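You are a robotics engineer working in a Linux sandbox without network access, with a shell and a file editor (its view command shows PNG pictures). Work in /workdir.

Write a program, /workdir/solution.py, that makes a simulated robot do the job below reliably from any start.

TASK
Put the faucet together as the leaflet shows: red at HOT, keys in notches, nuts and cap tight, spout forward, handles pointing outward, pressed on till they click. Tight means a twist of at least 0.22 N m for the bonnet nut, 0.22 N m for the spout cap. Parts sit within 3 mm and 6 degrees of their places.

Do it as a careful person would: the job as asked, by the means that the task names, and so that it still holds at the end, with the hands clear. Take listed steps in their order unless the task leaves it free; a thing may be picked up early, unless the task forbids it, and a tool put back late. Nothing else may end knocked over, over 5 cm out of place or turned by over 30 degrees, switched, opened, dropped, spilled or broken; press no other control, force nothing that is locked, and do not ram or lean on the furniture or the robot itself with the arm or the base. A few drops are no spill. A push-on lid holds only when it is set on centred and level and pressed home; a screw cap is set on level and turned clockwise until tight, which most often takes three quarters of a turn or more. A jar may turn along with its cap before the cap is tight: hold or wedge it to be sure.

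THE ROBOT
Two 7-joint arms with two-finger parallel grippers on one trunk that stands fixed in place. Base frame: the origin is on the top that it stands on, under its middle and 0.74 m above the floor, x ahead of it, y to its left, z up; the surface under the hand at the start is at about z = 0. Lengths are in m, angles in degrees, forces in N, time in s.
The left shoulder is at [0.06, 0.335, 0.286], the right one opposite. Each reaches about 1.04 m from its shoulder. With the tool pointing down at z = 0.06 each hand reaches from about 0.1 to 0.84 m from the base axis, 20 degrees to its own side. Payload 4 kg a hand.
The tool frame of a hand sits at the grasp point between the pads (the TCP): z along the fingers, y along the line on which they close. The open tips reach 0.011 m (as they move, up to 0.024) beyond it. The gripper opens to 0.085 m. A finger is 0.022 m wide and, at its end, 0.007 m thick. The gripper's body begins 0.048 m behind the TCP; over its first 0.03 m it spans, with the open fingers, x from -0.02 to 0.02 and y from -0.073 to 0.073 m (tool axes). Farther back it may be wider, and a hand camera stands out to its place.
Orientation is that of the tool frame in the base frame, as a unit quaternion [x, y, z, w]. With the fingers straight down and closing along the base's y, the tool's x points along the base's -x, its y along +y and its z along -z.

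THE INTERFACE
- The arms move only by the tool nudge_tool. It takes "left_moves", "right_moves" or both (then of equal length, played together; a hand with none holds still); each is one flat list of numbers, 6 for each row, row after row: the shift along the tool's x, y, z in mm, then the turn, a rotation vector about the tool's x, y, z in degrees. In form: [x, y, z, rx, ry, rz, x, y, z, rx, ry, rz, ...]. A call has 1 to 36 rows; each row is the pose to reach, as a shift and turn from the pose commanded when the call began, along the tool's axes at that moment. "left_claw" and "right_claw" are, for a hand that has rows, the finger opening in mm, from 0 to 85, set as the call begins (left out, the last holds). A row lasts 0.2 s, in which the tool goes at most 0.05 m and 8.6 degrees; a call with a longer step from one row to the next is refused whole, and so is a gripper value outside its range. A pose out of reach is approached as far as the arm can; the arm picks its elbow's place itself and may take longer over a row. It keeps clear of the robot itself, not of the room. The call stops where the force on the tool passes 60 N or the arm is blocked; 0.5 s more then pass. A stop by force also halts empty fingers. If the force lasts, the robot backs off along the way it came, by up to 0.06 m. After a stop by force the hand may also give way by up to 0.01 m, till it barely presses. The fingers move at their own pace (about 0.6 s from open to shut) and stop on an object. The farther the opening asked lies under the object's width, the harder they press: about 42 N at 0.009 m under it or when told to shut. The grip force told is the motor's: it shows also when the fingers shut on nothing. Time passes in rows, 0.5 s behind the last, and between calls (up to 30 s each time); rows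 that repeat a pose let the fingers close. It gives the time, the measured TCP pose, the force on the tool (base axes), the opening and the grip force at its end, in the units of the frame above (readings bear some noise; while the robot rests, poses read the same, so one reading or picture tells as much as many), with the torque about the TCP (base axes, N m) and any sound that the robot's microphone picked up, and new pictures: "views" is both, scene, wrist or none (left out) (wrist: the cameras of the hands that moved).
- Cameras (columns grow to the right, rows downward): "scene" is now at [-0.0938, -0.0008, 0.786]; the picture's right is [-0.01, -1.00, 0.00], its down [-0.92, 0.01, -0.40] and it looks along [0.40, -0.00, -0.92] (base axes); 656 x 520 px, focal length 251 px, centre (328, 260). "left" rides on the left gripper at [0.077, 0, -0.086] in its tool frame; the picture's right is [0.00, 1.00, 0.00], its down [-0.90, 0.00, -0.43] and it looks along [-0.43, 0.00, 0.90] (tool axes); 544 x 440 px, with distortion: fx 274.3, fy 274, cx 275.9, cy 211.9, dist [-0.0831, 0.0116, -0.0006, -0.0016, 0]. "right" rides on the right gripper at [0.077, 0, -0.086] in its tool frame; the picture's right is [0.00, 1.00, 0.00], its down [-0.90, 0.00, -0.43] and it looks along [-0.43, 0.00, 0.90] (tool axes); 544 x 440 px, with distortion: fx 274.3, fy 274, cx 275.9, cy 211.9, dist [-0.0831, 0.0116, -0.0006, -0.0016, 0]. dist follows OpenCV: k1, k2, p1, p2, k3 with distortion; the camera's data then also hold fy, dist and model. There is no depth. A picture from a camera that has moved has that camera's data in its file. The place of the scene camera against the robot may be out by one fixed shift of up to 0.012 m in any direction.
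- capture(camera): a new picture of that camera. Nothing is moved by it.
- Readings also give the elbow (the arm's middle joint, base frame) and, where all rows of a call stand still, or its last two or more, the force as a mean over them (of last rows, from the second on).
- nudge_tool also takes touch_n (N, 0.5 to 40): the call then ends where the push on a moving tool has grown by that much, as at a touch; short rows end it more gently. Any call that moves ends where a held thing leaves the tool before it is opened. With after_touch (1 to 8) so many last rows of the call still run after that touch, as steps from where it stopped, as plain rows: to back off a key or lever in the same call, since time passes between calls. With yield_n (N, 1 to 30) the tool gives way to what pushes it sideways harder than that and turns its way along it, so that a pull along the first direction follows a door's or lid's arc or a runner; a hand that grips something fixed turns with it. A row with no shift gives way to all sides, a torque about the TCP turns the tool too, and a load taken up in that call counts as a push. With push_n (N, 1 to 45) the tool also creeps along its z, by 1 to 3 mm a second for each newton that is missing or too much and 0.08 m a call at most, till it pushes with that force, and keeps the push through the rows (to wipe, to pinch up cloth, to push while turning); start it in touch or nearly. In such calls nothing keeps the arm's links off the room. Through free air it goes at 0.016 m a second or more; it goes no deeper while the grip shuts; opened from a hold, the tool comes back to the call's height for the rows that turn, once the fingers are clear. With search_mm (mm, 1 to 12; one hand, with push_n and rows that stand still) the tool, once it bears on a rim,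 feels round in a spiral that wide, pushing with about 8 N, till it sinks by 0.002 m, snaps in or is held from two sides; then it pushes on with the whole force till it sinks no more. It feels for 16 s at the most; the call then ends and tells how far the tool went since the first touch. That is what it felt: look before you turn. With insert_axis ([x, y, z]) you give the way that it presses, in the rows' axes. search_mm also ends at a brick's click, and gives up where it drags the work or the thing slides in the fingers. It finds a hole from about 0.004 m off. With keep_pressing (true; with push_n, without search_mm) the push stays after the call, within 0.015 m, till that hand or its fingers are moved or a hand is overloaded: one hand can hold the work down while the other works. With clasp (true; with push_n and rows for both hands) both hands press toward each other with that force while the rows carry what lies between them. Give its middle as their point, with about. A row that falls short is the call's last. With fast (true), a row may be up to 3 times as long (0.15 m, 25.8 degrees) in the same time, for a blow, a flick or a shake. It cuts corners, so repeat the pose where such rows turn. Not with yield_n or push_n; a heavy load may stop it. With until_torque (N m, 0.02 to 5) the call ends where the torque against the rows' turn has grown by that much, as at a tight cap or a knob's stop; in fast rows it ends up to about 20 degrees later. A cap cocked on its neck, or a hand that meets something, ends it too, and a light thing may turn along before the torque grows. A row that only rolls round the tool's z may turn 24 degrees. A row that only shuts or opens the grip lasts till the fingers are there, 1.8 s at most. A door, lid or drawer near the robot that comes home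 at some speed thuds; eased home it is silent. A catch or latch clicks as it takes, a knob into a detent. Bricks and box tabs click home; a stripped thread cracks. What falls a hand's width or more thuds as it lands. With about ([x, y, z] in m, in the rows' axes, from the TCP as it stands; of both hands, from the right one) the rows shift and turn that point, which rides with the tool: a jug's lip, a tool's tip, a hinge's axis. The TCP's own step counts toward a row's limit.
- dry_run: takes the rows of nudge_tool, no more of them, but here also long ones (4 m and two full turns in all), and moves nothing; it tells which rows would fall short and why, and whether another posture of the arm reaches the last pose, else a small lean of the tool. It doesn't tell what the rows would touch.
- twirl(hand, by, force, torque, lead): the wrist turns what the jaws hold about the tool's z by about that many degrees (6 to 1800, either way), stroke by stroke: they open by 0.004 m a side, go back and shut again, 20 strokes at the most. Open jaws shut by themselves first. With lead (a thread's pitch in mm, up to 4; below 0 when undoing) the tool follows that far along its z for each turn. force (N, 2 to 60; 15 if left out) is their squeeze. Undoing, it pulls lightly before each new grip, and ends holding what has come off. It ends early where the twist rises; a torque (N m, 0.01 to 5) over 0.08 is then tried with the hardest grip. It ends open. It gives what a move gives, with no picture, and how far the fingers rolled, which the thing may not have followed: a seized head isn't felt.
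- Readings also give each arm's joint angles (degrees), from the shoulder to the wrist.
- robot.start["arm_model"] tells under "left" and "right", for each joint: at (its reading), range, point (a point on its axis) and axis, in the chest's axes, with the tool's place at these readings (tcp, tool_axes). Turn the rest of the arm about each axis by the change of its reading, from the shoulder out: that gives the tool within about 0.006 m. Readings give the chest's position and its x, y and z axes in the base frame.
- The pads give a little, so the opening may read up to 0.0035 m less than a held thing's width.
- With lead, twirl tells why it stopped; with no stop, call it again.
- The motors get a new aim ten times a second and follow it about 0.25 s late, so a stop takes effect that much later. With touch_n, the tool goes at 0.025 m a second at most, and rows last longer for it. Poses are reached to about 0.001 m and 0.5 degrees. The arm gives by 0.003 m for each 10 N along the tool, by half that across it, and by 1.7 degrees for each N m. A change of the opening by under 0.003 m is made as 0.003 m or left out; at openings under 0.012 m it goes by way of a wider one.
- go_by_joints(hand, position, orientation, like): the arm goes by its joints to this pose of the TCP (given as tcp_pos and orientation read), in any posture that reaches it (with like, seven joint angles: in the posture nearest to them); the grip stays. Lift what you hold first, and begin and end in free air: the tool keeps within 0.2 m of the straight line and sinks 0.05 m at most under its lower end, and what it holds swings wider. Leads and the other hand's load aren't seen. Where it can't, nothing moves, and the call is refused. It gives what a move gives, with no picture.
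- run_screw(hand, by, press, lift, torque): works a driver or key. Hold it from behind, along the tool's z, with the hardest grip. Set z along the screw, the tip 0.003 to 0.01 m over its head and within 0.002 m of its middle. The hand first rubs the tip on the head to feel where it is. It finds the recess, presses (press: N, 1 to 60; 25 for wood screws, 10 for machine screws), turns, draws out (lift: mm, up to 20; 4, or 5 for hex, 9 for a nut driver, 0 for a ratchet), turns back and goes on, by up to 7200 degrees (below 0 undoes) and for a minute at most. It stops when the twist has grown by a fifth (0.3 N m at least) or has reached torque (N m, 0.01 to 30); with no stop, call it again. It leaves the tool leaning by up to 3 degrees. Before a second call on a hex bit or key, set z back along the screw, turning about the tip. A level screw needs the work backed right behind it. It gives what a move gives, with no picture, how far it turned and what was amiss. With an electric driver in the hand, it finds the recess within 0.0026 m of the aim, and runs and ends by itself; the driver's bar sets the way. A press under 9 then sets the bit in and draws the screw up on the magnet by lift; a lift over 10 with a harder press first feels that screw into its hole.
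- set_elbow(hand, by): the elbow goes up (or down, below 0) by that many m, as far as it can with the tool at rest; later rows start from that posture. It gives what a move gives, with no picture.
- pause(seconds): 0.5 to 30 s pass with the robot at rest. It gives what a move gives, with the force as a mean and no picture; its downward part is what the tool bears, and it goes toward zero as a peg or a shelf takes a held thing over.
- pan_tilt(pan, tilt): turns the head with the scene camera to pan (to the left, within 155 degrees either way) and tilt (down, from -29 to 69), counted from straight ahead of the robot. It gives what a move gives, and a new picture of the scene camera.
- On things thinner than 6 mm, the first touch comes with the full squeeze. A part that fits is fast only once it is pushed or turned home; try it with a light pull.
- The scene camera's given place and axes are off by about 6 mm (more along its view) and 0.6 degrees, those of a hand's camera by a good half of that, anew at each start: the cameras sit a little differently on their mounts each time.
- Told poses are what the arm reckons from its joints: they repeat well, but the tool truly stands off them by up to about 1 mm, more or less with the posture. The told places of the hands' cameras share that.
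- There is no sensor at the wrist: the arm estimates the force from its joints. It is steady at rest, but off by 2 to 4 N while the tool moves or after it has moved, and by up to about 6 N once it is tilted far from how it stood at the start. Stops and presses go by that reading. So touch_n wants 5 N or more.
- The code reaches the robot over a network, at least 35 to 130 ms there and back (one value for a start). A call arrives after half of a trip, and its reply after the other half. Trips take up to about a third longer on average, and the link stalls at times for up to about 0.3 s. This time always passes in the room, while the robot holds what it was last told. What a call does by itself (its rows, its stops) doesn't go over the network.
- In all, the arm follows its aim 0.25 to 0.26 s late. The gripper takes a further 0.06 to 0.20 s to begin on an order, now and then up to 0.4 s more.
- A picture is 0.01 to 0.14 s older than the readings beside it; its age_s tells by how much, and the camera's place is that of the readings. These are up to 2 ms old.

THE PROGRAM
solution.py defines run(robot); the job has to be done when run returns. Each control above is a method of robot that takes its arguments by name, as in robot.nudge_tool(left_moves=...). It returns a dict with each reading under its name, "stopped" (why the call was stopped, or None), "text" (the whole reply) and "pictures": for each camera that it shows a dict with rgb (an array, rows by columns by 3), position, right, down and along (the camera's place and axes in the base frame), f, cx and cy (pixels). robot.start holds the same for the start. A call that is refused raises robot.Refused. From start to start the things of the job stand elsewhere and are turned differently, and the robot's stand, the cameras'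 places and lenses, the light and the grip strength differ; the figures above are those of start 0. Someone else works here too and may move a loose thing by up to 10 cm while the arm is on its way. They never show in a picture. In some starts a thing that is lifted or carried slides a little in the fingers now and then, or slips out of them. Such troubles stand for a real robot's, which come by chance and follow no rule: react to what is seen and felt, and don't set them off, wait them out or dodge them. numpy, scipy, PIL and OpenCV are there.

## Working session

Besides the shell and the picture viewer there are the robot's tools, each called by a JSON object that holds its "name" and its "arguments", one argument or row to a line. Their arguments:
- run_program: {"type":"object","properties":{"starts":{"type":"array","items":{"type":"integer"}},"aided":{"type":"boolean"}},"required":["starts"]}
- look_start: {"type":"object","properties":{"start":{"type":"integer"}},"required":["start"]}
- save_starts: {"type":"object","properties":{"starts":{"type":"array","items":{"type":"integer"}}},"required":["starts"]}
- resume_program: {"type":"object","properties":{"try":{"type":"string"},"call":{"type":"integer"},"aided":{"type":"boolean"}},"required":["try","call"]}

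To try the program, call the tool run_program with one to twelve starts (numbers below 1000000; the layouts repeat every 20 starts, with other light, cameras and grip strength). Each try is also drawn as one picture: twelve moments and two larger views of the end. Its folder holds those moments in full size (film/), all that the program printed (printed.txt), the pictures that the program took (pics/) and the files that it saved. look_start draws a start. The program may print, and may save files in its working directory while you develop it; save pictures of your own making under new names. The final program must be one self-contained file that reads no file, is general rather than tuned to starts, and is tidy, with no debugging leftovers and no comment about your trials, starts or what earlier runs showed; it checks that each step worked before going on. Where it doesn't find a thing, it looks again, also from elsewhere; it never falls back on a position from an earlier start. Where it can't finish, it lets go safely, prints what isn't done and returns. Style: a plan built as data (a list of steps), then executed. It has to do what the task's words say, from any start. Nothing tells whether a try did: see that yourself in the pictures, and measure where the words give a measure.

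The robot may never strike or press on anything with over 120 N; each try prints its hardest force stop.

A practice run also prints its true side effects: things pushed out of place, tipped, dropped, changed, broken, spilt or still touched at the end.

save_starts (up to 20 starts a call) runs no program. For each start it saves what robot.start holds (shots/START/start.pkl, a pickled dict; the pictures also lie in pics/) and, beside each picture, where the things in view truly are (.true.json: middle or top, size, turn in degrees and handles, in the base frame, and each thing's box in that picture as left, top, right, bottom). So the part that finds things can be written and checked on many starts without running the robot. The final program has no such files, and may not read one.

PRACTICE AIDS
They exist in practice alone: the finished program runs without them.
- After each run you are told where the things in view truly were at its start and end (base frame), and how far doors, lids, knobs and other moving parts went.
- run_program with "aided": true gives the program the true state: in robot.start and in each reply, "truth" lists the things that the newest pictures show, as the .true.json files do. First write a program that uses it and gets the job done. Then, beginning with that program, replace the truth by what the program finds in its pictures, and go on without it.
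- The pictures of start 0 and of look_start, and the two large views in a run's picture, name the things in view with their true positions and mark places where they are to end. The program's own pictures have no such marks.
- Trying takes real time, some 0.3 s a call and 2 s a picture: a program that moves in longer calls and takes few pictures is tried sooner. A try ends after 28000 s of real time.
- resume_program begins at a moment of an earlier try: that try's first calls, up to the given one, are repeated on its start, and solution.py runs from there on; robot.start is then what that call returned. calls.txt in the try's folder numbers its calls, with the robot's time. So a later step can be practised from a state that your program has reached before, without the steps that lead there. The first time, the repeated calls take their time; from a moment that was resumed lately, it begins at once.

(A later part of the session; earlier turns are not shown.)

```bash
cd /workdir; cat src/h_bench.py
```

```text
# ---------------------------------------------------------------- finding things

WORK_AREA = ((-0.1, -0.6), (0.8, 0.75))
SURE = 0.48  # the confidence that counts as found; a little less after each search in vain
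SEEN = 0.35  # the confidence that confirms a thing where it is expected
CLEARLY_BETTER = 0.04  # the gain in confidence that overturns a belief
CLOSE_ENOUGH = 1.7 * MM  # the pixel size at which a part can be told from the others


class Bench:
    """The things on the table, and the looking that keeps their poses up to date."""

    def __init__(self, robot, parts):
        self.parts, self.body, self.board, self.leaflet, self.easel = parts, body(), board(), leaflet(), easel()
        self.room = Room([robot_stand(), self.body, self.board, self.leaflet, *parts, self.easel])
        self.room.things[0].pose = np.eye(4)
        self.rig = Rig(robot, self.room)
        self.views = [self.rig.view(robot.start['pictures']['scene'])]
        self.table, self.pan, self.body_poses = None, None, {}
        self.mistakes, self.dismissed, self.rummaged, self.overviews = [], [], [], []
        self.changes = self.find_changes()
        self.sure = dict.fromkeys(parts, SURE)

    def placed(self, *but):
        return [thing for thing in self.room.things if thing.pose is not None and thing not in but]

    def screens(self, thing):
        """The things that may hide it."""
        return self.placed(thing, self.board)

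    def missing(self):
        return [part for part in self.parts if part.pose is None and all(arm.load is not part for arm in self.rig.arms)]

    def look_alikes(self, part):
        """The other loose parts that a loose one may be taken for."""
        return [other for other in self.parts if not (part.fitted or other.fitted) and other.name != part.name
                and np.abs(other.size - part.size).max() < 0.012]

    def ground(self, points):
        """The height of what a loose part would lie on at each of the points."""
        heights = np.zeros(len(points))
        for thing, index in ((self.board, 0), (self.body, 0), (self.body, 1)):
            if thing.pose is not None:
                block = thing.shapes[index]
                heights[block.covers(carry_back(thing.pose, points))] = (block.centre + block.half)[2]
        return heights

    def on_table(self, points, margin=0.0):
        return self.table.shapes[0].covers(carry_back(self.table.pose, points), margin)

    def survey(self):
        """Finds the faucet, the room round it and the parts."""
        for pan in (0, 35, -35, 70, -70):
            if self.find_large(self.body, 0.5, self.views):
                break
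            self.views = [self.rig.turn_head(pan)]
        else:
            raise Setback('the faucet body is nowhere in sight')
        self.find_furniture(self.views[0])
        for arm in sorted(self.rig.arms, key=lambda arm: -arm.tool[2, 3]):
            self.rig.park(arm)
        self.look_from_head()
        for arm in self.rig.arms[::-1]:
            self.find_furniture(self.views[0])
            self.measure_body(arm)
        self.find_furniture(self.views[0])
        centre = (self.body if self.board.pose is None else self.board).centre
        self.views += self.look(centre, (0.36, 0.36), 40)
        self.find_large(self.board, 0.3, self.views[:1] + self.views[-2:], yaw_of(self.body.pose))
        self.measure_furniture(self.board)
        self.measure_furniture(self.leaflet)
        self.find_parts(centre)

    def measure_furniture(self, thing):
        """Finds the exact pose of the board or the leaflet, in all views."""
        if thing.pose is not None:
            pose = polish(thing, thing.pose, self.views, slack((8, 8, 0), (0, 0, 1)), [self.body])
            thing.pose = fit(thing, pose, self.views, slack((6, 6, 0), (0, 0, 2)), [self.body], (6, 4, 2))
        if self.leaflet.pose is not None:
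            self.easel.pose = self.leaflet.pose @ invert(self.leaflet.rests[0])

    def measure_body(self, arm):
        """Finds the body's exact pose as one arm reckons it; calibrates that arm's camera and the head's on it."""
        views = self.rig.look_round(arm, carry(self.body.pose, 0.07 * Z), (0.28, 0.24, 0.28, 0.24), 60)
        if len(views) < 3:
            raise Setback(f'the {arm.name} hand cannot look at the faucet body')
        former, fingers = self.body.pose, open_fingers()
        aim_by_fingers(fingers, views)
        self.body.pose = polish(self.body, former, views, slack((10, 10, 0), (0, 0, 1)), blurs=(2, 2, 1))
        calibrate(self.body, views, slack((12, 12, 1), (0.1, 0.1, 1.5)), fingers)
        self.carry_fitted(former)
        if confidence(self.body, self.body.pose, views, [part for part in self.parts if part.fitted]) < 0.45:
            raise Setback('the faucet body is not where it seemed to be')
        self.body_poses[arm] = self.body.pose
        self.views += views
        calibrate(self.body, self.views[:1], slack((0.5, 0.5, 0.5)))

    def carry_fitted(self, former):
        """Lets the fitted parts follow the body from its former pose."""
        for part in self.parts:
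            if part.fitted:
                part.pose = self.body.pose @ invert(former) @ part.pose

    def has_moved(self, thing):
        """Whether the body or the board shows clearly better at another pose, which it then takes."""
        former = thing.pose
        if former is not None:
            least = max(SEEN, agreement(thing, former, self.views)[0][0] + 0.2)
            self.find_large(thing, least, self.views, yaw_of(former))
        return thing.pose is not former

    def look_from_head(self):
        """Starts the views anew with one of the whole work, always from the same side."""
        if self.pan is None:
            middle = carry(self.body.pose, np.array([-0.1, 0.22, 0]))
            self.pan = np.degrees(np.arctan2(middle[1], middle[0] + 0.09))
        self.views = [self.rig.turn_head(self.pan)]

    def find_large(self, thing, least, views, yaw=None):
        """Looks for the body, the board or the leaflet, turned roughly by yaw; it keeps its pose if none is better."""
        def worth(pose):
            return agreement(thing, pose, views)[0][0] - overspill(thing, pose, views, self.placed(thing))

        yaws = (0, 360) if yaw is None else (yaw - 35, yaw + 35)
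        masks = [view.beside(self.placed(thing, *self.parts)) for view in views]
        chart = Map([thing], views, masks, ((-0.2, -0.9), (1, 0.9)), 10 * MM, lambda points: 0)
        poses = [] if thing.pose is None else [thing.pose]
        for pose in itertools.islice(chart.likely_poses(thing, thing.rests[0], yaws), 5):
            for spread in (slack((15, 15, 0), (0, 0, 4)), slack((25, 25, 0))):
                pose = fit(thing, polish(thing, pose, views, spread), views, slack((10, 10, 0), (0, 0, 3)))
                poses.append(pose)
        if poses:
            pose = max(poses, key=worth)
            for side in turn(Z, yaw_of(pose)).T[:2, :3]:
                pose = max((frame(step * MM * side) @ pose for step in range(-60, 61, 6)), key=worth)
            pose = fit(thing, pose, views, slack((10, 10, 0), (0, 0, 3)))
            if agreement(thing, pose, views)[0][0] > least and (thing.pose is None or worth(pose) > worth(thing.pose)):
                thing.pose = pose
        return thing.pose is not None

    def find_furniture(self, view):
        """The leaflet and the board, which face the user as the faucet does, and the table with its walls."""
        for thing in (self.leaflet, self.board):
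            self.find_large(thing, 0.3, [view], yaw_of(self.body.pose))
        cells = grid(*[np.arange(-200, 200) * 6 * MM] * 2, [0])
        points = carry(self.body.pose, cells)
        shown = view.shows(points)
        likeness = view.likeness('table', view.project(points).reshape(400, 400, 2)) * shown.reshape(400, 400)
        table = cv2.erode(cv2.medianBlur(likeness, 5), np.ones((7, 7))).ravel() > 0.2
        if not table.any():
            raise Setback('the table is not in sight')
        low, high = np.percentile(cells[table], (0.1, 99.9), axis=0) + [[-0.022], [0.022]]
        self.table = Thing('table', [Block('table', *np.c_[low, high][:2] / MM, (-1, 0))])
        self.table.pose = self.body.pose
        walls = [(self.body.pose[:3, :3] @ normal, edge) for normal, edge in ((X, high[0]), (Y, high[1]), (-Y, -low[1]))
                 if np.sum(shown & (cells @ normal > edge + 0.03)) > 1500]
        self.room.walls = [np.r_[normal, edge + normal @ self.body.pose[:3, 3]] for normal, edge in walls]

    def look(self, target, distances, variety=35, facing=Z):
        """Views of the target, by the hand that is best placed for it."""
        def awkwardness(arm):
            return abs(length((target - arm.shoulder)[:2]) - 0.45) + 0.12 * (arm in self.rig.parked)

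        for arm in sorted(self.rig.arms, key=awkwardness):
            views = self.rig.look_round(arm, target, distances, variety, facing)
            if views:
                return views
        return []

    def find_parts(self, centre):
        """Looks until all parts are found: at doubtful spots, then where no close view has been, from a centre out."""
        cells = grid(*[np.arange(low, high, 0.04) for low, high in zip(*WORK_AREA)], [0.02])
        cells = cells[self.on_table(cells, 0.01) & (self.room.gaps(np.c_[cells + 0.03 * Z, np.zeros(len(cells))]) > 0)]
        cells, visited = cells[np.argsort(length(cells - centre))], []
        for _ in range(14):
            doubtful, odd = self.identify(), []
            if self.missing():
                odd = self.odd_spots(centre)
                self.search_spots(odd)
            if not self.missing():
                break
            targets = [*doubtful[:1], *odd[:2], *doubtful[1:3], *cells[~self.seen_closely(cells)], *odd]
            targets = [spot for spot in targets if all(length(spot - other) > 0.05 for other in visited)]
            for target in targets[:8]:
                visited.append(target)
                views = self.look(target, (0.21, 0.21) if any(target is spot for spot in doubtful) else (0.27,), 50)
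                self.views += views
                if views:
                    break
        self.undo_mix_ups()
        for part in self.missing():
            self.sure[part] = max(SEEN, self.sure[part] - 0.04)
        self.overviews[1:] = self.overviews[1:][-2:]
        self.overviews.append((self.views[0], {thing: thing.pose for thing in self.room.things}))
        del self.views[1:], self.dismissed[:], self.rummaged[:]

    def undo_mix_ups(self):
        """Swaps look-alikes that fit better in each other's places."""
        for one, other in itertools.combinations(self.placed(), 2):
            if other in self.look_alikes(one) and self.seen_closely(np.array([one.centre, other.centre])).all():
                gain, poses = 0, {}
                for part, rival in ((one, other), (other, one)):
                    views = best_views(part.centre, self.views)
                    score, poses[rival] = self.instead_of(part, rival, views)
                    gain += score - self.measure(part, part.pose, views)[0]
                if gain > CLEARLY_BETTER:
                    one.pose, other.pose = poses[one], poses[other]

    def instead_of(self, part, rival, views):
        """The confidence in a rival being where the part seems to be, and its pose there."""
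        pose, part.pose = part.pose, None
        result = self.measure(rival, frame(pose[:3, :3] @ (part.middle - rival.middle)) @ pose, views)
        part.pose = pose
        return result

    def charts(self, *pitches):
        """Maps of what the views show on the table, apart from the known things."""
        masks = [view.beside(self.placed(self.board)) * (1 - view.beside([self.table])) for view in self.views]
        return [Map(self.missing(), self.views, masks, WORK_AREA, pitch * MM, self.ground) for pitch in pitches]

    def odd_spots(self, centre):
        """Where a missing part may lie in some odd way, the likeliest first: where something unknown shows,
        and at the sockets."""
        spots, shares = self.charts(3.5)[0].blobs()
        sockets = carry(self.body.pose, grid([0], [-SEAT_Y * MM, 0, SEAT_Y * MM], [0.11]))
        spots, shares = np.vstack([spots, sockets]), np.r_[shares, np.full(len(sockets), 0.2)]
        spots = spots[np.argsort(0.5 * length((spots - centre)[:, :2]) - shares)]
        return spots[self.on_table(spots, 0.035)]

    def search_spots(self, spots):
        """Searches the first few spots of which there are new close views for the missing parts."""
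        before = len(self.rummaged)
        for spot in spots:
            parts = list({part.name: part for part in self.missing()}.values())
            views = [view for view in best_views(spot, self.views) if view.pixel_size(spot) < CLOSE_ENOUGH]
            earlier = [used for other, used in self.rummaged if length(spot - other) < 0.02]
            if not parts or (len(self.rummaged) - before) * len(parts) >= 3:
                return
            if len(views) > 1 and len(earlier) < 2 and not any(views[0] in used for used in earlier):
                self.rummaged.append((spot, views))
                score, pose, part = max(((*self.rummage(part, spot, views), part) for part in parts),
                                        key=lambda result: result[0])
                if score * self.credence(part, pose) > self.sure[part] and self.is_vacant(part, pose):
                    part.pose = pose

    def seen_closely(self, points):
        seen = np.zeros(len(points), bool)
        for view in self.views:
            shows = view.shows(points) & (view.pixel_size(points) < CLOSE_ENOUGH)
            for thing in self.placed(self.board):
                shows[shows] = ~thing.hides(carry_back(thing.pose, points[shows] + 0.02 * Z),
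                                            carry_back(thing.pose, view.eye))
            seen |= shows
        return seen

    def is_vacant(self, thing, pose):
        """Whether the thing could be at the pose, on the table and not in another thing."""
        points = carry(pose, np.vstack([thinned(thing.skin[:, :3], 60), thing.middle]))
        gaps = [other.distance(carry_back(other.pose, points)) - other.berth + 2.5 * MM * (other is self.body)
                for other in self.placed(thing, self.board)]
        return np.mean(np.min(gaps, 0) < MM) < 0.12 and self.on_table(points).all()

    def identify(self, any_rest=False):
        """Places the missing parts that the views show clearly, the clearest first; returns the doubtful spots."""
        missing, guesses, doubtful, found = self.missing(), {}, [], []
        if not missing:
            return []
        fine, coarse = self.charts(3.5, 6)
        for part in missing:
            if part.name not in guesses:
                guesses[part.name] = self.guess(part, fine if part.reach < 0.08 else coarse, any_rest)
        ranked = sorted(((*guess, part) for part in missing for guess in guesses[part.name]), key=lambda g: -g[0])
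        for score, pose, part in ranked:
            if part.pose is None and score > 0.22 and self.is_vacant(part, pose):
                centre, least = carry(pose, part.middle), found[0] - 0.2 if found else 0 if any_rest else 0.6
                if score > max(least, self.sure[part]) and self.seen_closely(centre[None])[0]:
                    part.pose, found = pose, found + [score]
                else:
                    doubtful.append(centre)
        return self.identify(True) if found or not any_rest else doubtful

    def guess(self, part, chart, any_rest):
        """Poses that the part may have, each with the confidence in it."""
        def is_open(pose):
            tried = [apart(pose, other) for name, other in self.dismissed if name == part.name]
            return all(distance > 0.01 or angle > 20 for distance, angle in tried) and self.is_vacant(part, pose)

        guesses, screens = [], self.screens(part)
        for rest in part.rests if any_rest else part.rests[:1]:
            for rough in itertools.islice(filter(is_open, chart.likely_poses(part, rest)), 3 if any_rest else 5):
                centre = carry(rough, part.middle)
                views = best_views(centre, self.views)
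                spin = 0 if part.round and abs(rough[2, 2]) > 0.99 else 10
                pose = polish(part, rough, views, slack((6, 6, 0), (0, 0, spin)), screens)
                guesses.append((confidence(part, pose, views, screens), pose))
                if guesses[-1][0] < 0.25 and self.seen_closely(centre[None])[0]:
                    self.dismissed.append((part.name, rough))
        for score, pose in sorted(guesses, key=lambda guess: -guess[0])[:2 * any_rest]:
            if 0.25 < score < 0.6:
                guesses.append(self.measure(part, pose, best_views(carry(pose, part.middle), self.views)))
        return [(score * self.credence(part, pose), pose) for score, pose in guesses]

    def credence(self, part, pose):
        """A factor for the confidence in a new find. It is less for an unusual pose, for one at which a close look has
        not shown the part, and where the head sees no change; it is more where the head sees one."""
        centre, view = carry(pose, part.middle), self.views[0]
        doubts = sum(name == part.name and length(centre - spot) < 0.01 for name, spot in self.mistakes)
        edges, spots, _ = showing(part, pose, view, self.screens(part))
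        points = np.vstack([centre, spots, edges[:, :3]])
        changes = sample(self.changes, view.project(points)[None], cv2.INTER_NEAREST)
        news = np.interp(np.mean(changes[changes >= 0] > 1), (0.1, 0.5), (0.6, 1.3)) if np.sum(changes >= 0) > 40 else 1
        return news * (1 if pose[2, 2] > 0.99 else 0.92) * 0.88 ** doubts

    def at_rest(self, part, pose):
        """The nearest pose in which the part lies on the ground in one of its usual ways."""
        spins = [turn(Z, spin) for spin in (range(0, 360, 5) if part.round else [0])]
        rest = max((rest @ spin for rest in part.rests for spin in spins), key=lambda rest: rest[2, :3] @ pose[2, :3])
        level = turn(Z, yaw_of(pose @ invert(rest))) @ rest
        level[:2, 3] += carry(pose - level, part.middle)[:2]
        lowest = carry(level, part.skin[:, :3])
        return shift(z=np.median(self.ground(lowest[lowest[:, 2] < MM]))) @ level

    def measure(self, part, pose, views):
        """The part's exact pose near a rough one, at rest unless it clearly leans, and the confidence in it."""
        screens, lean = self.screens(part), 0.3 / part.reach
        level = pose if part.fitted else self.at_rest(part, pose)
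        level = polish(part, level, views, slack((4, 4, 0), (0, 0, 5)), screens, (1, 1, 0))
        for spread in () if part.round else (slack(turns=(0, 0, 50)), slack((2, 2, 0), (0, 0, 2))):
            level = polish(part, level, views, spread, screens, (1, 0), pivot=0 * Z)
        level = fit(part, level, views, slack((3, 3, 0.7), (0, 0, 4)), screens, (3, 2, 1.5),
                    level if part.fitted else self.at_rest(part, level))
        results = [(merit(part, level, views, screens), level)]
        for free in (level, pose):
            for scale in (1, 0.5):
                free = polish(part, free, views, scale * slack((3, 3, 3), (lean, lean, 4)), screens, (1, 1, 0))
            free = fit(part, free, views, slack((3, 3, 3), (8, 8, 4)), screens, (3, 2, 1.5, 1.5))
            askew = length(free[2, :3] - level[2, :3] if not part.round else free[:3, 2] - level[:3, 2]) * part.reach
            if max(askew, abs(carry(free - level, part.middle)[2])) > 2 * MM:
                results.append((merit(part, free, views, screens) - 0.03, free))
        return max(results, key=lambda result: result[0])

    def rummage(self, part, spot, views):
        """The confidence in the part's best pose near a spot, in any attitude and on top of whatever is there."""
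        screens, lean, rough = self.screens(part), min(0.5 / part.reach, 10), []
        places, tops = spot * (1, 1, 0) + grid(*[np.arange(-30, 31, 6) * MM] * 2, [0]), Relief(screens, spot)
        for attitude in part.attitudes():
            points = places[:, None] + carry(attitude, thinned(part.skin[:, :3], 80))
            ground = self.ground(points.reshape(-1, 3)).reshape(len(places), -1)
            low, high = ((floor - points[..., 2]).max(1)[:, None] * Z for floor in (ground, tops.at(points)))
            shifts = np.vstack([places + low, (places + high)[high[:, 2] > low[:, 2] + 5 * MM]])
            scores = agreement(part, frame(shifts.mean(0)) @ attitude, views[:2], (),
                               np.c_[shifts - shifts.mean(0), 0 * shifts], 2)[0]
            pose = frame(shifts[np.argmax(scores)]) @ attitude
            rough.append((scores.max() - overspill(part, pose, views[:2], screens), pose))
        poses = [pose for _, pose in sorted(rough, key=lambda each: -each[0])]
        for count, scale, blurs in ((len(poses) // 20 + 10, 1, (2, 1)), (8, 0.6, (1, 1, 0))):
            spread = scale * slack((4, 4, 4), (lean, lean, lean))
            poses = [polish(part, pose, views, spread, screens, blurs) for pose in poses[:count]]
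            poses.sort(key=lambda pose: 0.2 * self.is_vacant(part, pose) + merit(part, pose, views, screens, blurs[-1]),
                       reverse=True)
        return max((self.measure(part, pose, views) for pose in poses[:3]),
                   key=lambda result: 0.2 * self.is_vacant(part, result[1]) + result[0])

    def find_changes(self):
        """Per pixel of the head's view: how much it differs from the earlier ones; -1 where that says nothing,
        as the robot is there or a thing is known to have come or gone."""
        view = self.views[0]
        changes = np.full(view.rgb.shape[:2], -1, np.float32)
        for earlier, poses in self.overviews:
            if apart(earlier.told, view.told)[1] < 0.05:
                moved = [thing.at(pose) for thing, former in poses.items() if not is_near(thing.pose, former)
                         for pose in (thing.pose, former) if pose is not None]
                bare = cv2.erode(np.uint8(np.minimum(view.robot_depth, earlier.robot_depth) > 2), np.ones((9, 9)))
                told = (bare & view.beside(moved) & (1 - view.beside([self.table]))) > 0
                changes[told] = np.maximum(changes, view.differs_from(earlier))[told]
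        return changes

    def changed_spots(self):
        """Where the largest of the changes lie, on the table or on top of something."""
        view, spots, changed = self.views[0], [], cv2.dilate(np.uint8(self.changes > 1), np.ones((3, 3)))
        _, labels, _, middles = cv2.connectedComponentsWithStats(changed)
        strengths = np.bincount(labels.ravel(), (np.clip(self.changes - 0.5, 0, 3) * changed).ravel())
        for index in np.argsort(-strengths)[:min(4, np.sum(strengths > 12))]:
            ray = view.pose[:3, :3] @ np.r_[(middles[index] - view.middle) / view.focal, 1]
            points = view.eye + ray * (np.arange(0.015, 0.18, 0.005)[:, None] - view.eye[2]) / ray[2]
            gaps = self.room.gaps(np.c_[points, np.zeros(len(points))])
            under = np.flatnonzero(gaps < 0)
            points, gaps = (rows[under.max(initial=-1) + 1:] for rows in (points, gaps))
            spots += [*points[:1], *points[gaps < 0.015][-1:]]
        return [spot for i, spot in enumerate(spots) if all(length(spot - other) > 0.03 for other in spots[:i])]

    def search_again(self, near):
        """Takes a new look round, beginning near a point, and finds the loose parts that are not where they were."""
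        self.look_from_head()
        near, former = near * (1, 1, 0) + 0.02 * Z, self.body.pose
        self.has_moved(self.board)
        if self.has_moved(self.body):
            self.carry_fitted(former)
            self.body_poses.clear()
        for arm in self.rig.arms:
            if arm not in self.body_poses:
                self.measure_body(arm)
        self.views += self.look(near, (0.33, 0.33), 40)
        self.measure_furniture(self.board)
        for part in self.missing():
            for other in self.look_alikes(part) if self.sure[part] < SURE else ():
                other.pose = None
        for part in self.parts:
            if part.pose is not None and (not part.fitted or part.lost_at is not None):
                views, screens = best_views(part.centre, self.views, 2), self.screens(part)
                pose = polish(part, part.pose, views, slack((2, 2, 0)), screens)
                score, amount = agreement(part, pose, views, screens)
                if score[0] < SURE if part.fitted else amount > 25 and score[0] < 0.25:
                    part.pose, part.fitted = None, False
            part.lost_at = None
        self.changes = self.find_changes()
        for spot in self.changed_spots():
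            if self.missing():
                self.views += self.look(spot, (0.22, 0.22), 50)
                self.identify()
                self.search_spots([spot])
        self.find_parts(near)

    def inspect(self, part):
        """Measures the part's pose from close by; tells whether its key, if it has one, was seen."""
        distance, views = max(0.19, 0.13 + 1.4 * part.reach), []
        beyond_doubt = SURE if not part.round else 0.75 if part.approaches else 0.65
        for variety in (35, 70):
            views += self.look(part.centre, (distance, distance), variety, part.pose[:3, 2])
            score, pose = self.measure(part, part.pose, views)
            if not part.fitted and score < beyond_doubt:
                other_score, other_pose = self.rummage(part, part.centre, views[::-1])
                if other_score > score + CLEARLY_BETTER and self.is_vacant(part, other_pose):
                    score, pose = other_score, other_pose
            if not is_near(pose, part.pose):
                score, pose = max((score, pose), self.measure(part, pose, views), key=lambda result: result[0])
            keyed = pose if part.key is None else None if part.fitted else find_key(part, pose, views)
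            if score > SURE and (keyed is not None or part.fitted):
                break
        least = SEEN if part.fitted else self.sure[part] / max(self.credence(part, pose), 1.1)
        part.pose, spot = pose if keyed is None else keyed, part.centre
        rivals = [other for other in self.look_alikes(part)
                  if self.instead_of(part, other, views)[0] > score + CLEARLY_BETTER]
        if score < least or rivals:
            self.mistakes.append((part.name, spot))
            for each in (part, *rivals):
                each.pose, each.fitted = None, False
            raise Setback(f'the {part.name} is not where it was')
        return keyed is not None

    def confirm(self, part, view):
        """Checks that the part is still there, and corrects its pose for the hand that took the view."""
        screens = self.screens(part)
        pose = fit(part, part.pose, [view], slack((1.5, 1.5, 0.3), (0, 0, 1)), screens, (3, 2, 1.5))
        score, amount = agreement(part, pose, [view], screens)
        if amount > 25 and score[0] < SEEN * (1 if tilt_of(pose) < 30 else 0.6):
            raise Setback(f'the {part.name} has moved')
        part.pose = pose

    def locate_socket(self, socket, arm, view):
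        """The body's pose as one arm finds it round a socket, in a view of its load over that socket."""
        screens = [arm.load.at(arm.tool @ arm.grip)] + [part for part in self.parts if part.pose is not None]
        expected = self.body_poses[arm]
        pose = polish(self.body, expected, [view], slack((2, 2, 0)), screens, (1, 1, 0))
        pose = fit(self.body, pose, [view], slack((0.7, 0.7, 0.3), (0, 0, 0.2)), screens, (3, 2, 1.5), expected,
                   socket.middle)
        score, amount = agreement(self.body, pose, [view], screens)
        if amount > 100 and score[0] < SEEN:
            raise Setback('the faucet body has moved')
        return pose

    def check_grip(self, arm, view):
        """Measures how the load sits between the fingers, where it may have sagged or slid, most likely downward.
        The hand's shadow dulls colours."""
        part, axes, screens, views = arm.load, arm.tool[:3, :3], self.screens(arm.load), [view]
        view.colour_weight, reaches = 0.1, (3, 2, 1.5)
        taken, pads = arm.tool @ arm.first_grip, carry_back(arm.first_grip, 0.015 * Z)
        poses = [fit(part, taken, views, slack((1, 0.5, 0.4), (0.3, 0.7, 0.3), axes), screens, reaches, pivot=pads)]
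        for pose in (taken, arm.tool @ arm.grip, shift(z=-7 * MM) @ taken):
            for scale in (1, 0.5):
                pose = polish(part, pose, views, scale * slack((1.5, 0, 3), (0, 6, 0), axes), screens, pivot=pads)
            poses.append(fit(part, pose, views, slack((1, 0.5, 2), (0.3, 4, 0.3), axes), screens, reaches, pivot=pads))
        slides = np.array([carry(pose - poses[0], pads) for pose in poses])
        scores = [confidence(part, pose, views, screens) for pose in poses] - length(slides * (20, 20, 5))
        pose = poses[np.argmax(scores + 0.04 * (np.arange(len(poses)) == 0))]
        keyed = part.key and find_key(part, pose, views)
        arm.grip = invert(arm.tool) @ (pose if keyed is None or apart(keyed, pose)[1] > 10 else keyed)
```

```bash
cd /workdir; cat src/k_job.py src/e_match.py
```

```text
# ---------------------------------------------------------------- the job

ATTEMPTS = 10


class Job:
    """Carries out steps. Each action first looks at how things are, so it can be repeated after a setback."""

    def __init__(self, robot):
        parts = [spout(), handle('red'), handle('blue'), cartridge('red'), cartridge('blue'), cap(), nut(), nut(),
                 ring(), diverter()]
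        self.bench = Bench(robot, parts)
        self.rig, self.hands, self.surveyed, self.done = self.bench.rig, Hands(self.bench), False, {}

    def place(self, step):
        return self.bench.body.pose @ shift(0, step.socket.middle[1], step.height * MM) @ turn(Z, step.yaw or 0)

    def part(self, step):
        """Of the parts with the step's name, the one nearest to its place."""
        named = [part for part in self.bench.parts if part.name == step.part and part.pose is not None]
        named = [part for part in named if self.done.get(part, step.socket) is step.socket]
        if not named:
            raise Setback(f'the {step.part} is not in sight')
        return min(named, key=lambda part: apart(part.pose, self.place(step))[0])

    def misturn(self, part, step):
        return 0 if step.yaw is None else wrapped(yaw_of(self.place(step)) - yaw_of(part.pose))

    def is_in_place(self, part, step):
        offset = (part.pose - self.place(step))[:3, 3]
        return (length(offset[:2]) < 4 * MM and offset[2] < SEATED and tilt_of(part.pose) < 6
                and abs(self.misturn(part, step)) < step.leeway)

    def fit(self, step):
        """Takes the part to its place."""
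        for _ in range(7):
            part = self.part(step)
            key_seen = self.bench.inspect(part)
            part.fitted = self.is_in_place(part, step)
            if part.fitted:
                return
            move = Planner(self.bench, part).next_move(shift(z=step.drop * MM) @ self.place(step), key_seen)
            if move is None:
                self.make_room(part)
                continue
            self.hands.pick_up(part, move)
            if move.final:
                self.hands.insert(move, step.socket)
                part.pose, part.fitted = shift(z=-step.drop * MM) @ move.target, True
            else:
                self.hands.set_down(move.arm, move.target, move.place)
        raise Setback(f'the {step.part} does not stay in its place')

    def make_room(self, part):
        """Takes away the loose part that is nearest to one that no hand can get at."""
        def distance(other):
            return other.distance(carry_back(other.pose, part.centre[None]))[0]

        others = [other for other in self.bench.placed(part) if other.grasps and not other.fitted]
        if others and distance(other := min(others, key=distance)) < 0.1:
            self.bench.inspect(other)
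            planner = Planner(self.bench, other)
            spots = planner.free_spots(self.bench.body.centre * (1, 1, 0))
            move = planner.move_aside([spot for spot in spots if length(spot - part.centre) > other.reach + 0.1])
            if move:
                self.hands.pick_up(other, move)
                self.hands.set_down(move.arm, move.target, move.place)
                return
        raise Setback(f'no hand can get at the {part.name}')

    def screw(self, step):
        self.hands.screw(self.part(step))

    def press(self, step):
        self.hands.press(self.part(step))

    def aim(self, step):
        """Swivels the part until it points the right way."""
        part = self.part(step)
        for _ in range(3):
            self.bench.inspect(part)
            if abs(self.misturn(part, step)) < step.leeway:
                return
            self.hands.swivel(part, self.misturn(part, step))
        raise Setback(f'the {step.part} does not point the right way')

    def survey(self, _):
        self.bench.survey()
        self.surveyed = True

    def clear(self, _=None):
        """Frees both hands and raises them."""
        for arm in sorted(self.rig.arms, key=lambda arm: (arm.load is None, -arm.tool[2, 3])):
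            if arm.load:
                self.hands.unload(arm)
            self.rig.park(arm)

    def recover(self, step):
        """Starts afresh: with free hands and a new look at where the loose parts are.
        A part that was lost right over its socket is first looked for in it."""
        if not self.surveyed:
            self.bench.views = [self.rig.snap()]
            return
        near = min(self.rig.arms, key=lambda arm: arm.tool[2, 3]).tool[:3, 3]
        self.clear()
        for part in self.bench.missing():
            if part.lost_at is not None:
                near = carry(part.lost_at, part.middle)
                if part.name == step.part and length((part.lost_at - self.place(step))[:2, 3]) < 8 * MM:
                    part.pose, part.fitted = self.place(step), True
        self.bench.search_again(near)

    def carry_out(self, step):
        self.rig.sounds = ''
        for attempt in range(ATTEMPTS):
            try:
                if attempt:
                    self.recover(step)
                for action in step.actions:
                    action(self, step)
            except (Setback, ValueError, self.rig.robot.Refused) as setback:
                print(f'{step.words}: {setback}')
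            else:
                if step.part:
                    self.done[self.part(step)] = step.socket
                return True
        return False


@dataclass
class Step:
    """One step of the leaflet. The part's foot is to be at height (mm) on the socket, its x turned by yaw from the
    body's to within leeway; it is let go drop (mm) higher."""
    words: str
    actions: tuple
    part: str = None
    socket: Thing = None
    height: float = 0
    yaw: float = None
    leeway: float = 4
    drop: float = 0


PLAN = [
    Step('find the faucet and its parts', (Job.survey,)),
    Step('red cartridge into HOT, key in the notch', (Job.fit,), 'red cartridge', HOT_SEAT, 72, -90, 12),
    Step('blue cartridge into COLD, key in the notch', (Job.fit,), 'blue cartridge', COLD_SEAT, 72, 90, 12),
    Step('bonnet nut tight at HOT', (Job.fit, Job.screw), 'bonnet nut', HOT_SEAT, 92),
    Step('bonnet nut tight at COLD', (Job.fit, Job.screw), 'bonnet nut', COLD_SEAT, 92),
    Step('diverter into the post', (Job.fit,), 'diverter', POST, 114),
    Step('bearing ring over the post', (Job.fit,), 'bearing ring', POST, 72, drop=16),
    Step('spout over the post', (Job.fit,), 'spout', POST, 80, yaw=183, leeway=20),
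    Step('spout cap tight', (Job.fit, Job.screw), 'spout cap', POST, 134),
    Step('spout forward', (Job.aim,), 'spout', POST, 80, yaw=180, leeway=3),
    Step('red handle clicked on at HOT, outward', (Job.fit, Job.press), 'red handle', HOT_STEM, 114.7, yaw=90),
    Step('blue handle clicked on at COLD, outward', (Job.fit, Job.press), 'blue handle', COLD_STEM, 114.7, yaw=-90),
    Step('hands clear', (Job.clear,)),
]


def run(robot):
    job = Job(robot)
    for index, step in enumerate(PLAN):
        if not job.carry_out(step):
            job.carry_out(PLAN[-1])
            print('Not done:', '; '.join(left.words for left in PLAN[index:-1] or [step]))
            return
    print('The faucet is put together.')

# ---------------------------------------------------------------- matching models to pictures

def slack(shifts=(0, 0, 0), turns=(0, 0, 0), axes=np.eye(3)):
    """The ways in which a pose may be off, one in each column: by mm along and by degrees about the axes."""
    ways = block_diag(axes * np.multiply(shifts, MM), axes * np.radians(turns))
    return ways[:, ways.any(0)]


def showing(thing, pose, view, screens=(), count=200):
    """The edges, spots and spot colours of a thing that neither the robot nor one of the screens hides in a view."""
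    edges, spots, colours = thing.seen_from(view.eye, pose, count)
    points = np.vstack([edges[:, :3], spots])
    shows = view.shows(points)
    for screen in screens:
        shows[shows] = ~screen.hides(carry_back(screen.pose, points[shows]), carry_back(screen.pose, view.eye))
    on_edge, on_spot = shows[:len(edges)], shows[len(edges):]
    return edges[on_edge], spots[on_spot], colours[on_spot]


def edge_equations(edges, view, reach):
    """For each edge point: its distance to the picture's edge, how that changes as it moves, and its weight."""
    points, normals = edges[:, :3], view.normals(edges)
    offsets, clear = view.edge_offsets(points, normals, reach)
    moved = view.project(points[:, None] + 0.1 * MM * np.eye(3)) - view.project(points)[:, None]
    gradients = np.einsum('ijk,ik->ij', moved, normals) / (0.1 * MM)
    covered = len(np.unique(np.round(view.project(points) / 4), axis=0))
    return offsets, gradients, clear * covered / len(points)


def robust_solution(table, spread, pull, scale):
    """The change within spread of pull that best solves rows of (offset, weight, gradient), discounting outliers."""
    offsets, weights, rows = table[:, 0], table[:, 1], table[:, 2:] @ spread
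    prior, amounts = np.linalg.lstsq(spread, pull, rcond=None)[0], np.zeros(spread.shape[1])
    for width in np.geomspace(3 * scale, scale, 5):
        trusted = rows.T * weights / (1 + ((offsets - rows @ amounts) / width) ** 2) ** 2
        amounts = np.linalg.solve(trusted @ rows + np.eye(len(amounts)), trusted @ offsets + prior)
    return spread @ amounts


def fit(thing, pose, views, spread, screens=(), reaches=(4, 3, 2, 1.5), expected=None, pivot=None):
    """The pose near the given one at which the thing's edges lie on those in the views."""
    expected, pivot = pose if expected is None else expected, thing.middle if pivot is None else pivot
    for reach in reaches:
        equations = [np.empty((0, 8))]
        for view in views:
            edges = showing(thing, pose, view, screens, 300)[0]
            if len(edges):
                offsets, gradients, weights = edge_equations(edges, view, reach)
                levers = edges[:, :3] - carry(pose, pivot)
                equations.append(np.c_[offsets, weights, gradients, np.cross(levers, gradients)])
        change = robust_solution(np.vstack(equations), spread, difference(expected, pose, pivot), reach / 2)
        pose = displaced(pose, change, pivot)
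    return pose


def sighting(thing, pose, view, reach):
    """Rows of (offset, weight, change with the thing's pose, change with the camera's) for the thing's edges."""
    edges = showing(thing, pose, view, count=600)[0]
    if not len(edges):
        return np.empty((0, 14))
    offsets, gradients, weights = edge_equations(edges, view, reach)
    axes, points = view.pose[:3, :3], edges[:, :3]
    return np.c_[offsets, weights, gradients, np.cross(points - pose[:3, 3], gradients),
                 -gradients @ axes, -np.cross(points - view.eye, gradients) @ axes]


def aim_by_fingers(fingers, views):
    """Shifts a hand's camera to where its open fingers show that it is."""
    found = []
    for view, spread in itertools.product(views, (3, 5)):
        tool = view.told @ invert(CAMERA_MOUNT)
        pose = polish(fingers, tool, [view], slack((spread,) * 3), blurs=(2, 2, 1, 1, 0))
        found.append((agreement(fingers, pose, [view])[0][0], (tool - pose)[:3, 3] @ view.pose[:3, :3]))
    views[0].camera.error = views[0].camera.error @ frame(max(found, key=lambda each: each[0])[1])


def calibrate(thing, views, spread, fingers=None):
    """Finds the pose of a fixed thing together with the mounting error of the camera that took the views.
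    The told place of each view, and that of the fingers in it, may be a little off on its own."""
    camera, expected = views[0].camera, thing.pose
    own = [slack((0.4, 0.4, 0.4), (0.1, 0.1, 0.1))] * len(views)
    own += [slack((0.2, 0.2, 0.2), (0.3, 0.3, 0.1))] if fingers else []
    spread = block_diag(spread, slack((3, 3, 5), (0.45, 0.45, 0.45)), *own)
    for reach in (8, 6, 4, 3, 2, 1.5, 1.5):
        tables = [sighting(thing, thing.pose, view, reach) for view in views]
        singly = [table[:, 2:8] for table in tables]
        if fingers:
            table = np.vstack([sighting(fingers, view.told @ invert(CAMERA_MOUNT), view, reach) for view in views])
            table[:, 2:8] = 0
            about_tool = np.cross(table[:, 8:11], invert(CAMERA_MOUNT)[:3, 3])
            tables, singly = tables + [table], singly + [np.c_[table[:, 8:11], table[:, 11:] + about_tool]]
        pull = np.r_[difference(expected, thing.pose), difference(np.eye(4), camera.error), np.zeros(6 * len(own))]
        change = robust_solution(np.c_[np.vstack(tables), block_diag(*singly)], spread, pull, reach / 2)
        thing.pose = displaced(thing.pose, change[:6])
        camera.error = camera.error @ displaced(np.eye(4), change[6:12])


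def agreement(thing, pose, views, screens=(), changes=np.zeros((1, 6)), blur=0):
    """How well the views agree with the thing at each change of a pose (0 to 1), and how many pixels say so.
    In blurred views, edges or colours may each give a lead; in sharp ones, both have to agree."""
    centre, turns = carry(pose, thing.middle), Rotation.from_rotvec(changes[:, 3:]).as_matrix()
    total, amount = np.zeros(len(changes)), 0
    for view in views:
        edges, spots, colours = showing(thing, pose, view, screens, 110)
        if len(edges) < 6:
            continue
        points = np.vstack([edges[:, :3], spots])
        pixels = view.project((points - centre) @ turns.transpose(0, 2, 1) + centre + changes[:, None, :3])
        nx, ny = view.normals(edges).T
        along = sample(view.lines()[blur], pixels[:, :len(edges)]) * np.c_[nx * nx - ny * ny, 2 * nx * ny]
        score = along.sum(2).mean(1)
        if len(spots):
            weight, hues = view.colour_weight, np.mean([
                view.likeness(colour, pixels[:, len(edges):][:, colours == colour]).mean(1)
                for colour in set(colours)], 0)
            either, both = (1 - weight) * score + weight * hues, np.maximum(score, 0) ** (1 - weight) * hues ** weight
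            score = either if blur else both
        covered = len(np.unique(np.round(view.project(edges[:, :3]) / 2), axis=0))
        total, amount = total + covered * score, amount + covered
    return total / max(amount, 1), amount


def polish(thing, pose, views, spread, screens=(), blurs=(2, 1, 1, 0), pivot=None):
    """Climbs from a rough pose to a nearby one that agrees better with the views."""
    random = np.random.default_rng(0)
    for blur in blurs:
        changes = random.normal(size=(300, spread.shape[1])) @ spread.T
        changes[0] = 0
        if pivot is not None:
            changes[:, :3] += np.cross(changes[:, 3:], pose[:3, :3] @ (thing.middle - pivot))
        scores = agreement(thing, pose, views, screens, changes, blur)[0]
        pose, spread = displaced(pose, changes[np.argmax(scores)], thing.middle), 0.5 * spread
    return pose


def confidence(thing, pose, views, screens=(), blur=0):
    """The agreement, discounted where little of the thing shows."""
    score, amount = agreement(thing, pose, views, screens, blur=blur)
    return score[0] * amount / (amount + 0.5 * thing.reach / MM)


def overspill(thing, pose, views, screens):
    """How much of the thing's main colour shows just outside its outline, where no screen accounts for it."""
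    found = [np.zeros(10)]
    for view in views if thing.colour != 'chrome' else ():
        points, tangents = np.hsplit(showing(thing, pose, view, screens, 60)[0], 2)
        aside = unit(np.cross(tangents, view.eye - points)) * (1.5 * MM + 2.5 * view.pixel_size(points))[:, None]
        rays = np.vstack([points + aside, points - aside]) - view.eye
        behind = view.eye - rays * view.eye[2] / np.minimum(rays[:, 2:], -MM)
        behind = behind[view.shows(behind)]
        for other, place in [(thing, pose)] + [(screen, screen.pose) for screen in screens]:
            behind = behind[~other.hides(carry_back(place, behind), carry_back(place, view.eye))]
        if len(behind):
            found.append(view.likeness(thing.colour, view.project(behind)[None])[0])
    return np.concatenate(found).mean()


def merit(thing, pose, views, screens, blur=0):
    """The confidence, less what speaks for there being more of the thing than its outline holds."""
    return confidence(thing, pose, views, screens, blur) - max(overspill(thing, pose, views, screens) - 0.12, 0)


def find_key(thing, pose, views):
    """The pose, turned about the thing's axis so that its white key is where the views show it, or None."""
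    spins, top = np.arange(0, 360, 3), thing.key.middle + (0.7 * MM, 0, thing.key.shapes[0].half[2])
    local, evidence = np.array([carry(turn(Z, spin), top) for spin in spins]), 0
    for view in views:
        points = carry(pose, np.array([local, local * (1.4, 1.4, 1)]))
        pale, beyond = np.log(sample(view.rgb.min(2) + np.float32(12), view.project(points)))
        contrast = np.clip(pale - np.max([np.roll(pale, 7), np.roll(pale, -7), beyond], 0), -0.1, 0.5)
        evidence = evidence + contrast * view.shows(points[0]) * ~thing.hides(local, carry_back(pose, view.eye))
    evidence = evidence + np.roll(evidence, 1) + np.roll(evidence, -1)
    if evidence.max() < 0.4:
        return None
    core = Thing('core', thing.shapes)
    core.pose, about_axis = pose, slack(turns=(0, 0, 4), axes=pose[:3, :3])
    return fit(thing.key, pose @ turn(Z, spins[np.argmax(evidence)]), views, about_axis, [core], (2, 1.5), pivot=0 * Z)


def best_views(point, views, count=3):
    return sorted((view for view in views if view.shows(point)), key=lambda view: view.pixel_size(point))[:count]


class Relief:
    """The heights of the things' tops round a point."""
    PITCH, CELLS = 2 * MM, 160

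    def __init__(self, things, centre):
        self.corner, self.heights = centre[:2] - self.PITCH * self.CELLS / 2, np.zeros((self.CELLS, self.CELLS))
        for thing in things:
            points = carry(thing.pose, thing.skin[:, :3])
            np.maximum.at(self.heights, self.cells(points), np.where(points[:, 2] < 0.18, points[:, 2], 0))
        self.heights = cv2.morphologyEx(self.heights, cv2.MORPH_CLOSE, np.ones((3, 3)))

    def cells(self, points):
        places = np.clip((points[..., :2] - self.corner) / self.PITCH, 0, self.CELLS - 1).astype(int)
        return places[..., 0], places[..., 1]

    def at(self, points):
        return self.heights[self.cells(points)]


class Map:
    """Views merged into maps, seen from above, of how well each colour shows at each height over the ground."""

    def __init__(self, things, views, masks, area, pitch, ground):
        axes = [np.arange(low, high, pitch) for low, high in zip(*area)]
        self.views, self.masks, self.pitch, self.shape = views, masks, pitch, (len(axes[0]), len(axes[1]))
        self.cells = grid(*axes, [0])
        self.cells[:, 2] = ground(self.cells)
        self.colours, self.layers = {'chrome'} | {shape.colour for thing in things for shape in thing.shapes}, {}

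    def layer(self, level):
        """The map of each colour at one height."""
        if level not in self.layers:
            points, totals, trusts = self.cells + level * 2 * self.pitch * Z, dict.fromkeys(self.colours, 0), 0.1
            for view, mask in zip(self.views, self.masks):
                pixels = view.project(points).reshape(*self.shape, 2).astype(np.float32)
                sharpness = (view.shows(points) * (4 * MM / view.pixel_size(points)) ** 2).reshape(self.shape)
                trust = sample(mask, pixels) * sharpness.astype(np.float32)
                trusts += trust
                for colour in totals:
                    totals[colour] += trust * view.likeness(colour, pixels)
            self.layers[level] = {colour: np.pad(total / trusts, 60) for colour, total in totals.items()}
        return self.layers[level]

    def mean_over(self, points, colour):
        """For each cell: the colour's mean likeness at the points, counted from that cell."""
        places = np.round(points / self.pitch * (1, 1, 0.5) + (60, 60, 0)).astype(int)
        rows, columns = self.shape
        return sum(self.layer(k)[colour][i:i + rows, j:j + columns] for i, j, k in places) / len(places)

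    def blobs(self):
        """The spots at which something shows that is neither table nor wood, and how clearly."""
        shares = np.max([cv2.GaussianBlur(self.layer(level)['chrome'], (0, 0), 2) for level in (1, 2, 3)], 0)
        shares = shares[60:-60, 60:-60].copy()
        peaks = np.flatnonzero((shares == cv2.dilate(shares, np.ones((15, 15)))) & (shares > 0.25))
        return self.cells[peaks] + 0.015 * Z, shares.flat[peaks]

    def likely_poses(self, thing, rest, yaws=(0, 360)):
        """Yields poses at which the maps show the colours of the thing in one of its rests, the best first."""
        rest, found, given = frame(-carry(rest, thing.middle) * (1, 1, 0)) @ rest, [], []
        points, normals = carry(rest, thing.skin[:, :3]), thing.skin[:, 3:] @ rest[:3, :3].T
        telling = normals[:, 2] > np.where(thing.colours == 'chrome', 0.85, -0.3)
        groups = {colour: thinned((points - MM * normals)[telling & (thing.colours == colour)], 23)
                  for colour in set(thing.colours[telling])}
        main = max(groups, key=lambda colour: np.sum(thing.colours == colour))
        around = points + normals * (1, 1, 0) * (self.pitch + 6 * MM)
        apart_enough = thing.distance(carry_back(rest, around)) > self.pitch + 4 * MM
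        halo = thinned(around[(thing.colours == main) & apart_enough], 32)
        symmetric = thing.round and abs(rest[2, 2]) > 0.99
        for yaw in [0] if symmetric else np.arange(*yaws, np.degrees(2.5 * self.pitch / thing.reach)):
            spin = turn(Z, yaw)
            shares = {colour: self.mean_over(carry(spin, spots), colour) for colour, spots in groups.items()}
            shares[main] -= 0.7 * self.mean_over(carry(spin, halo), main)
            scores = np.prod([np.maximum(share, 0) + 0.04 for share in shares.values()], 0) ** (1 / len(shares))
            peaks = np.flatnonzero((scores == cv2.dilate(scores, np.ones((9, 9)))) & (scores > 0.1))
            found += [(scores.flat[peak], frame(self.cells[peak]) @ spin @ rest) for peak in peaks]
        for _, pose in sorted(found, key=lambda each: -each[0]):
            near = [other for other in given if length(carry(pose - other, thing.middle)) < 4 * self.pitch]
            if len(near) < 3 and all(apart(pose, other)[1] > 50 for other in near):
                given.append(pose)
                yield pose
```

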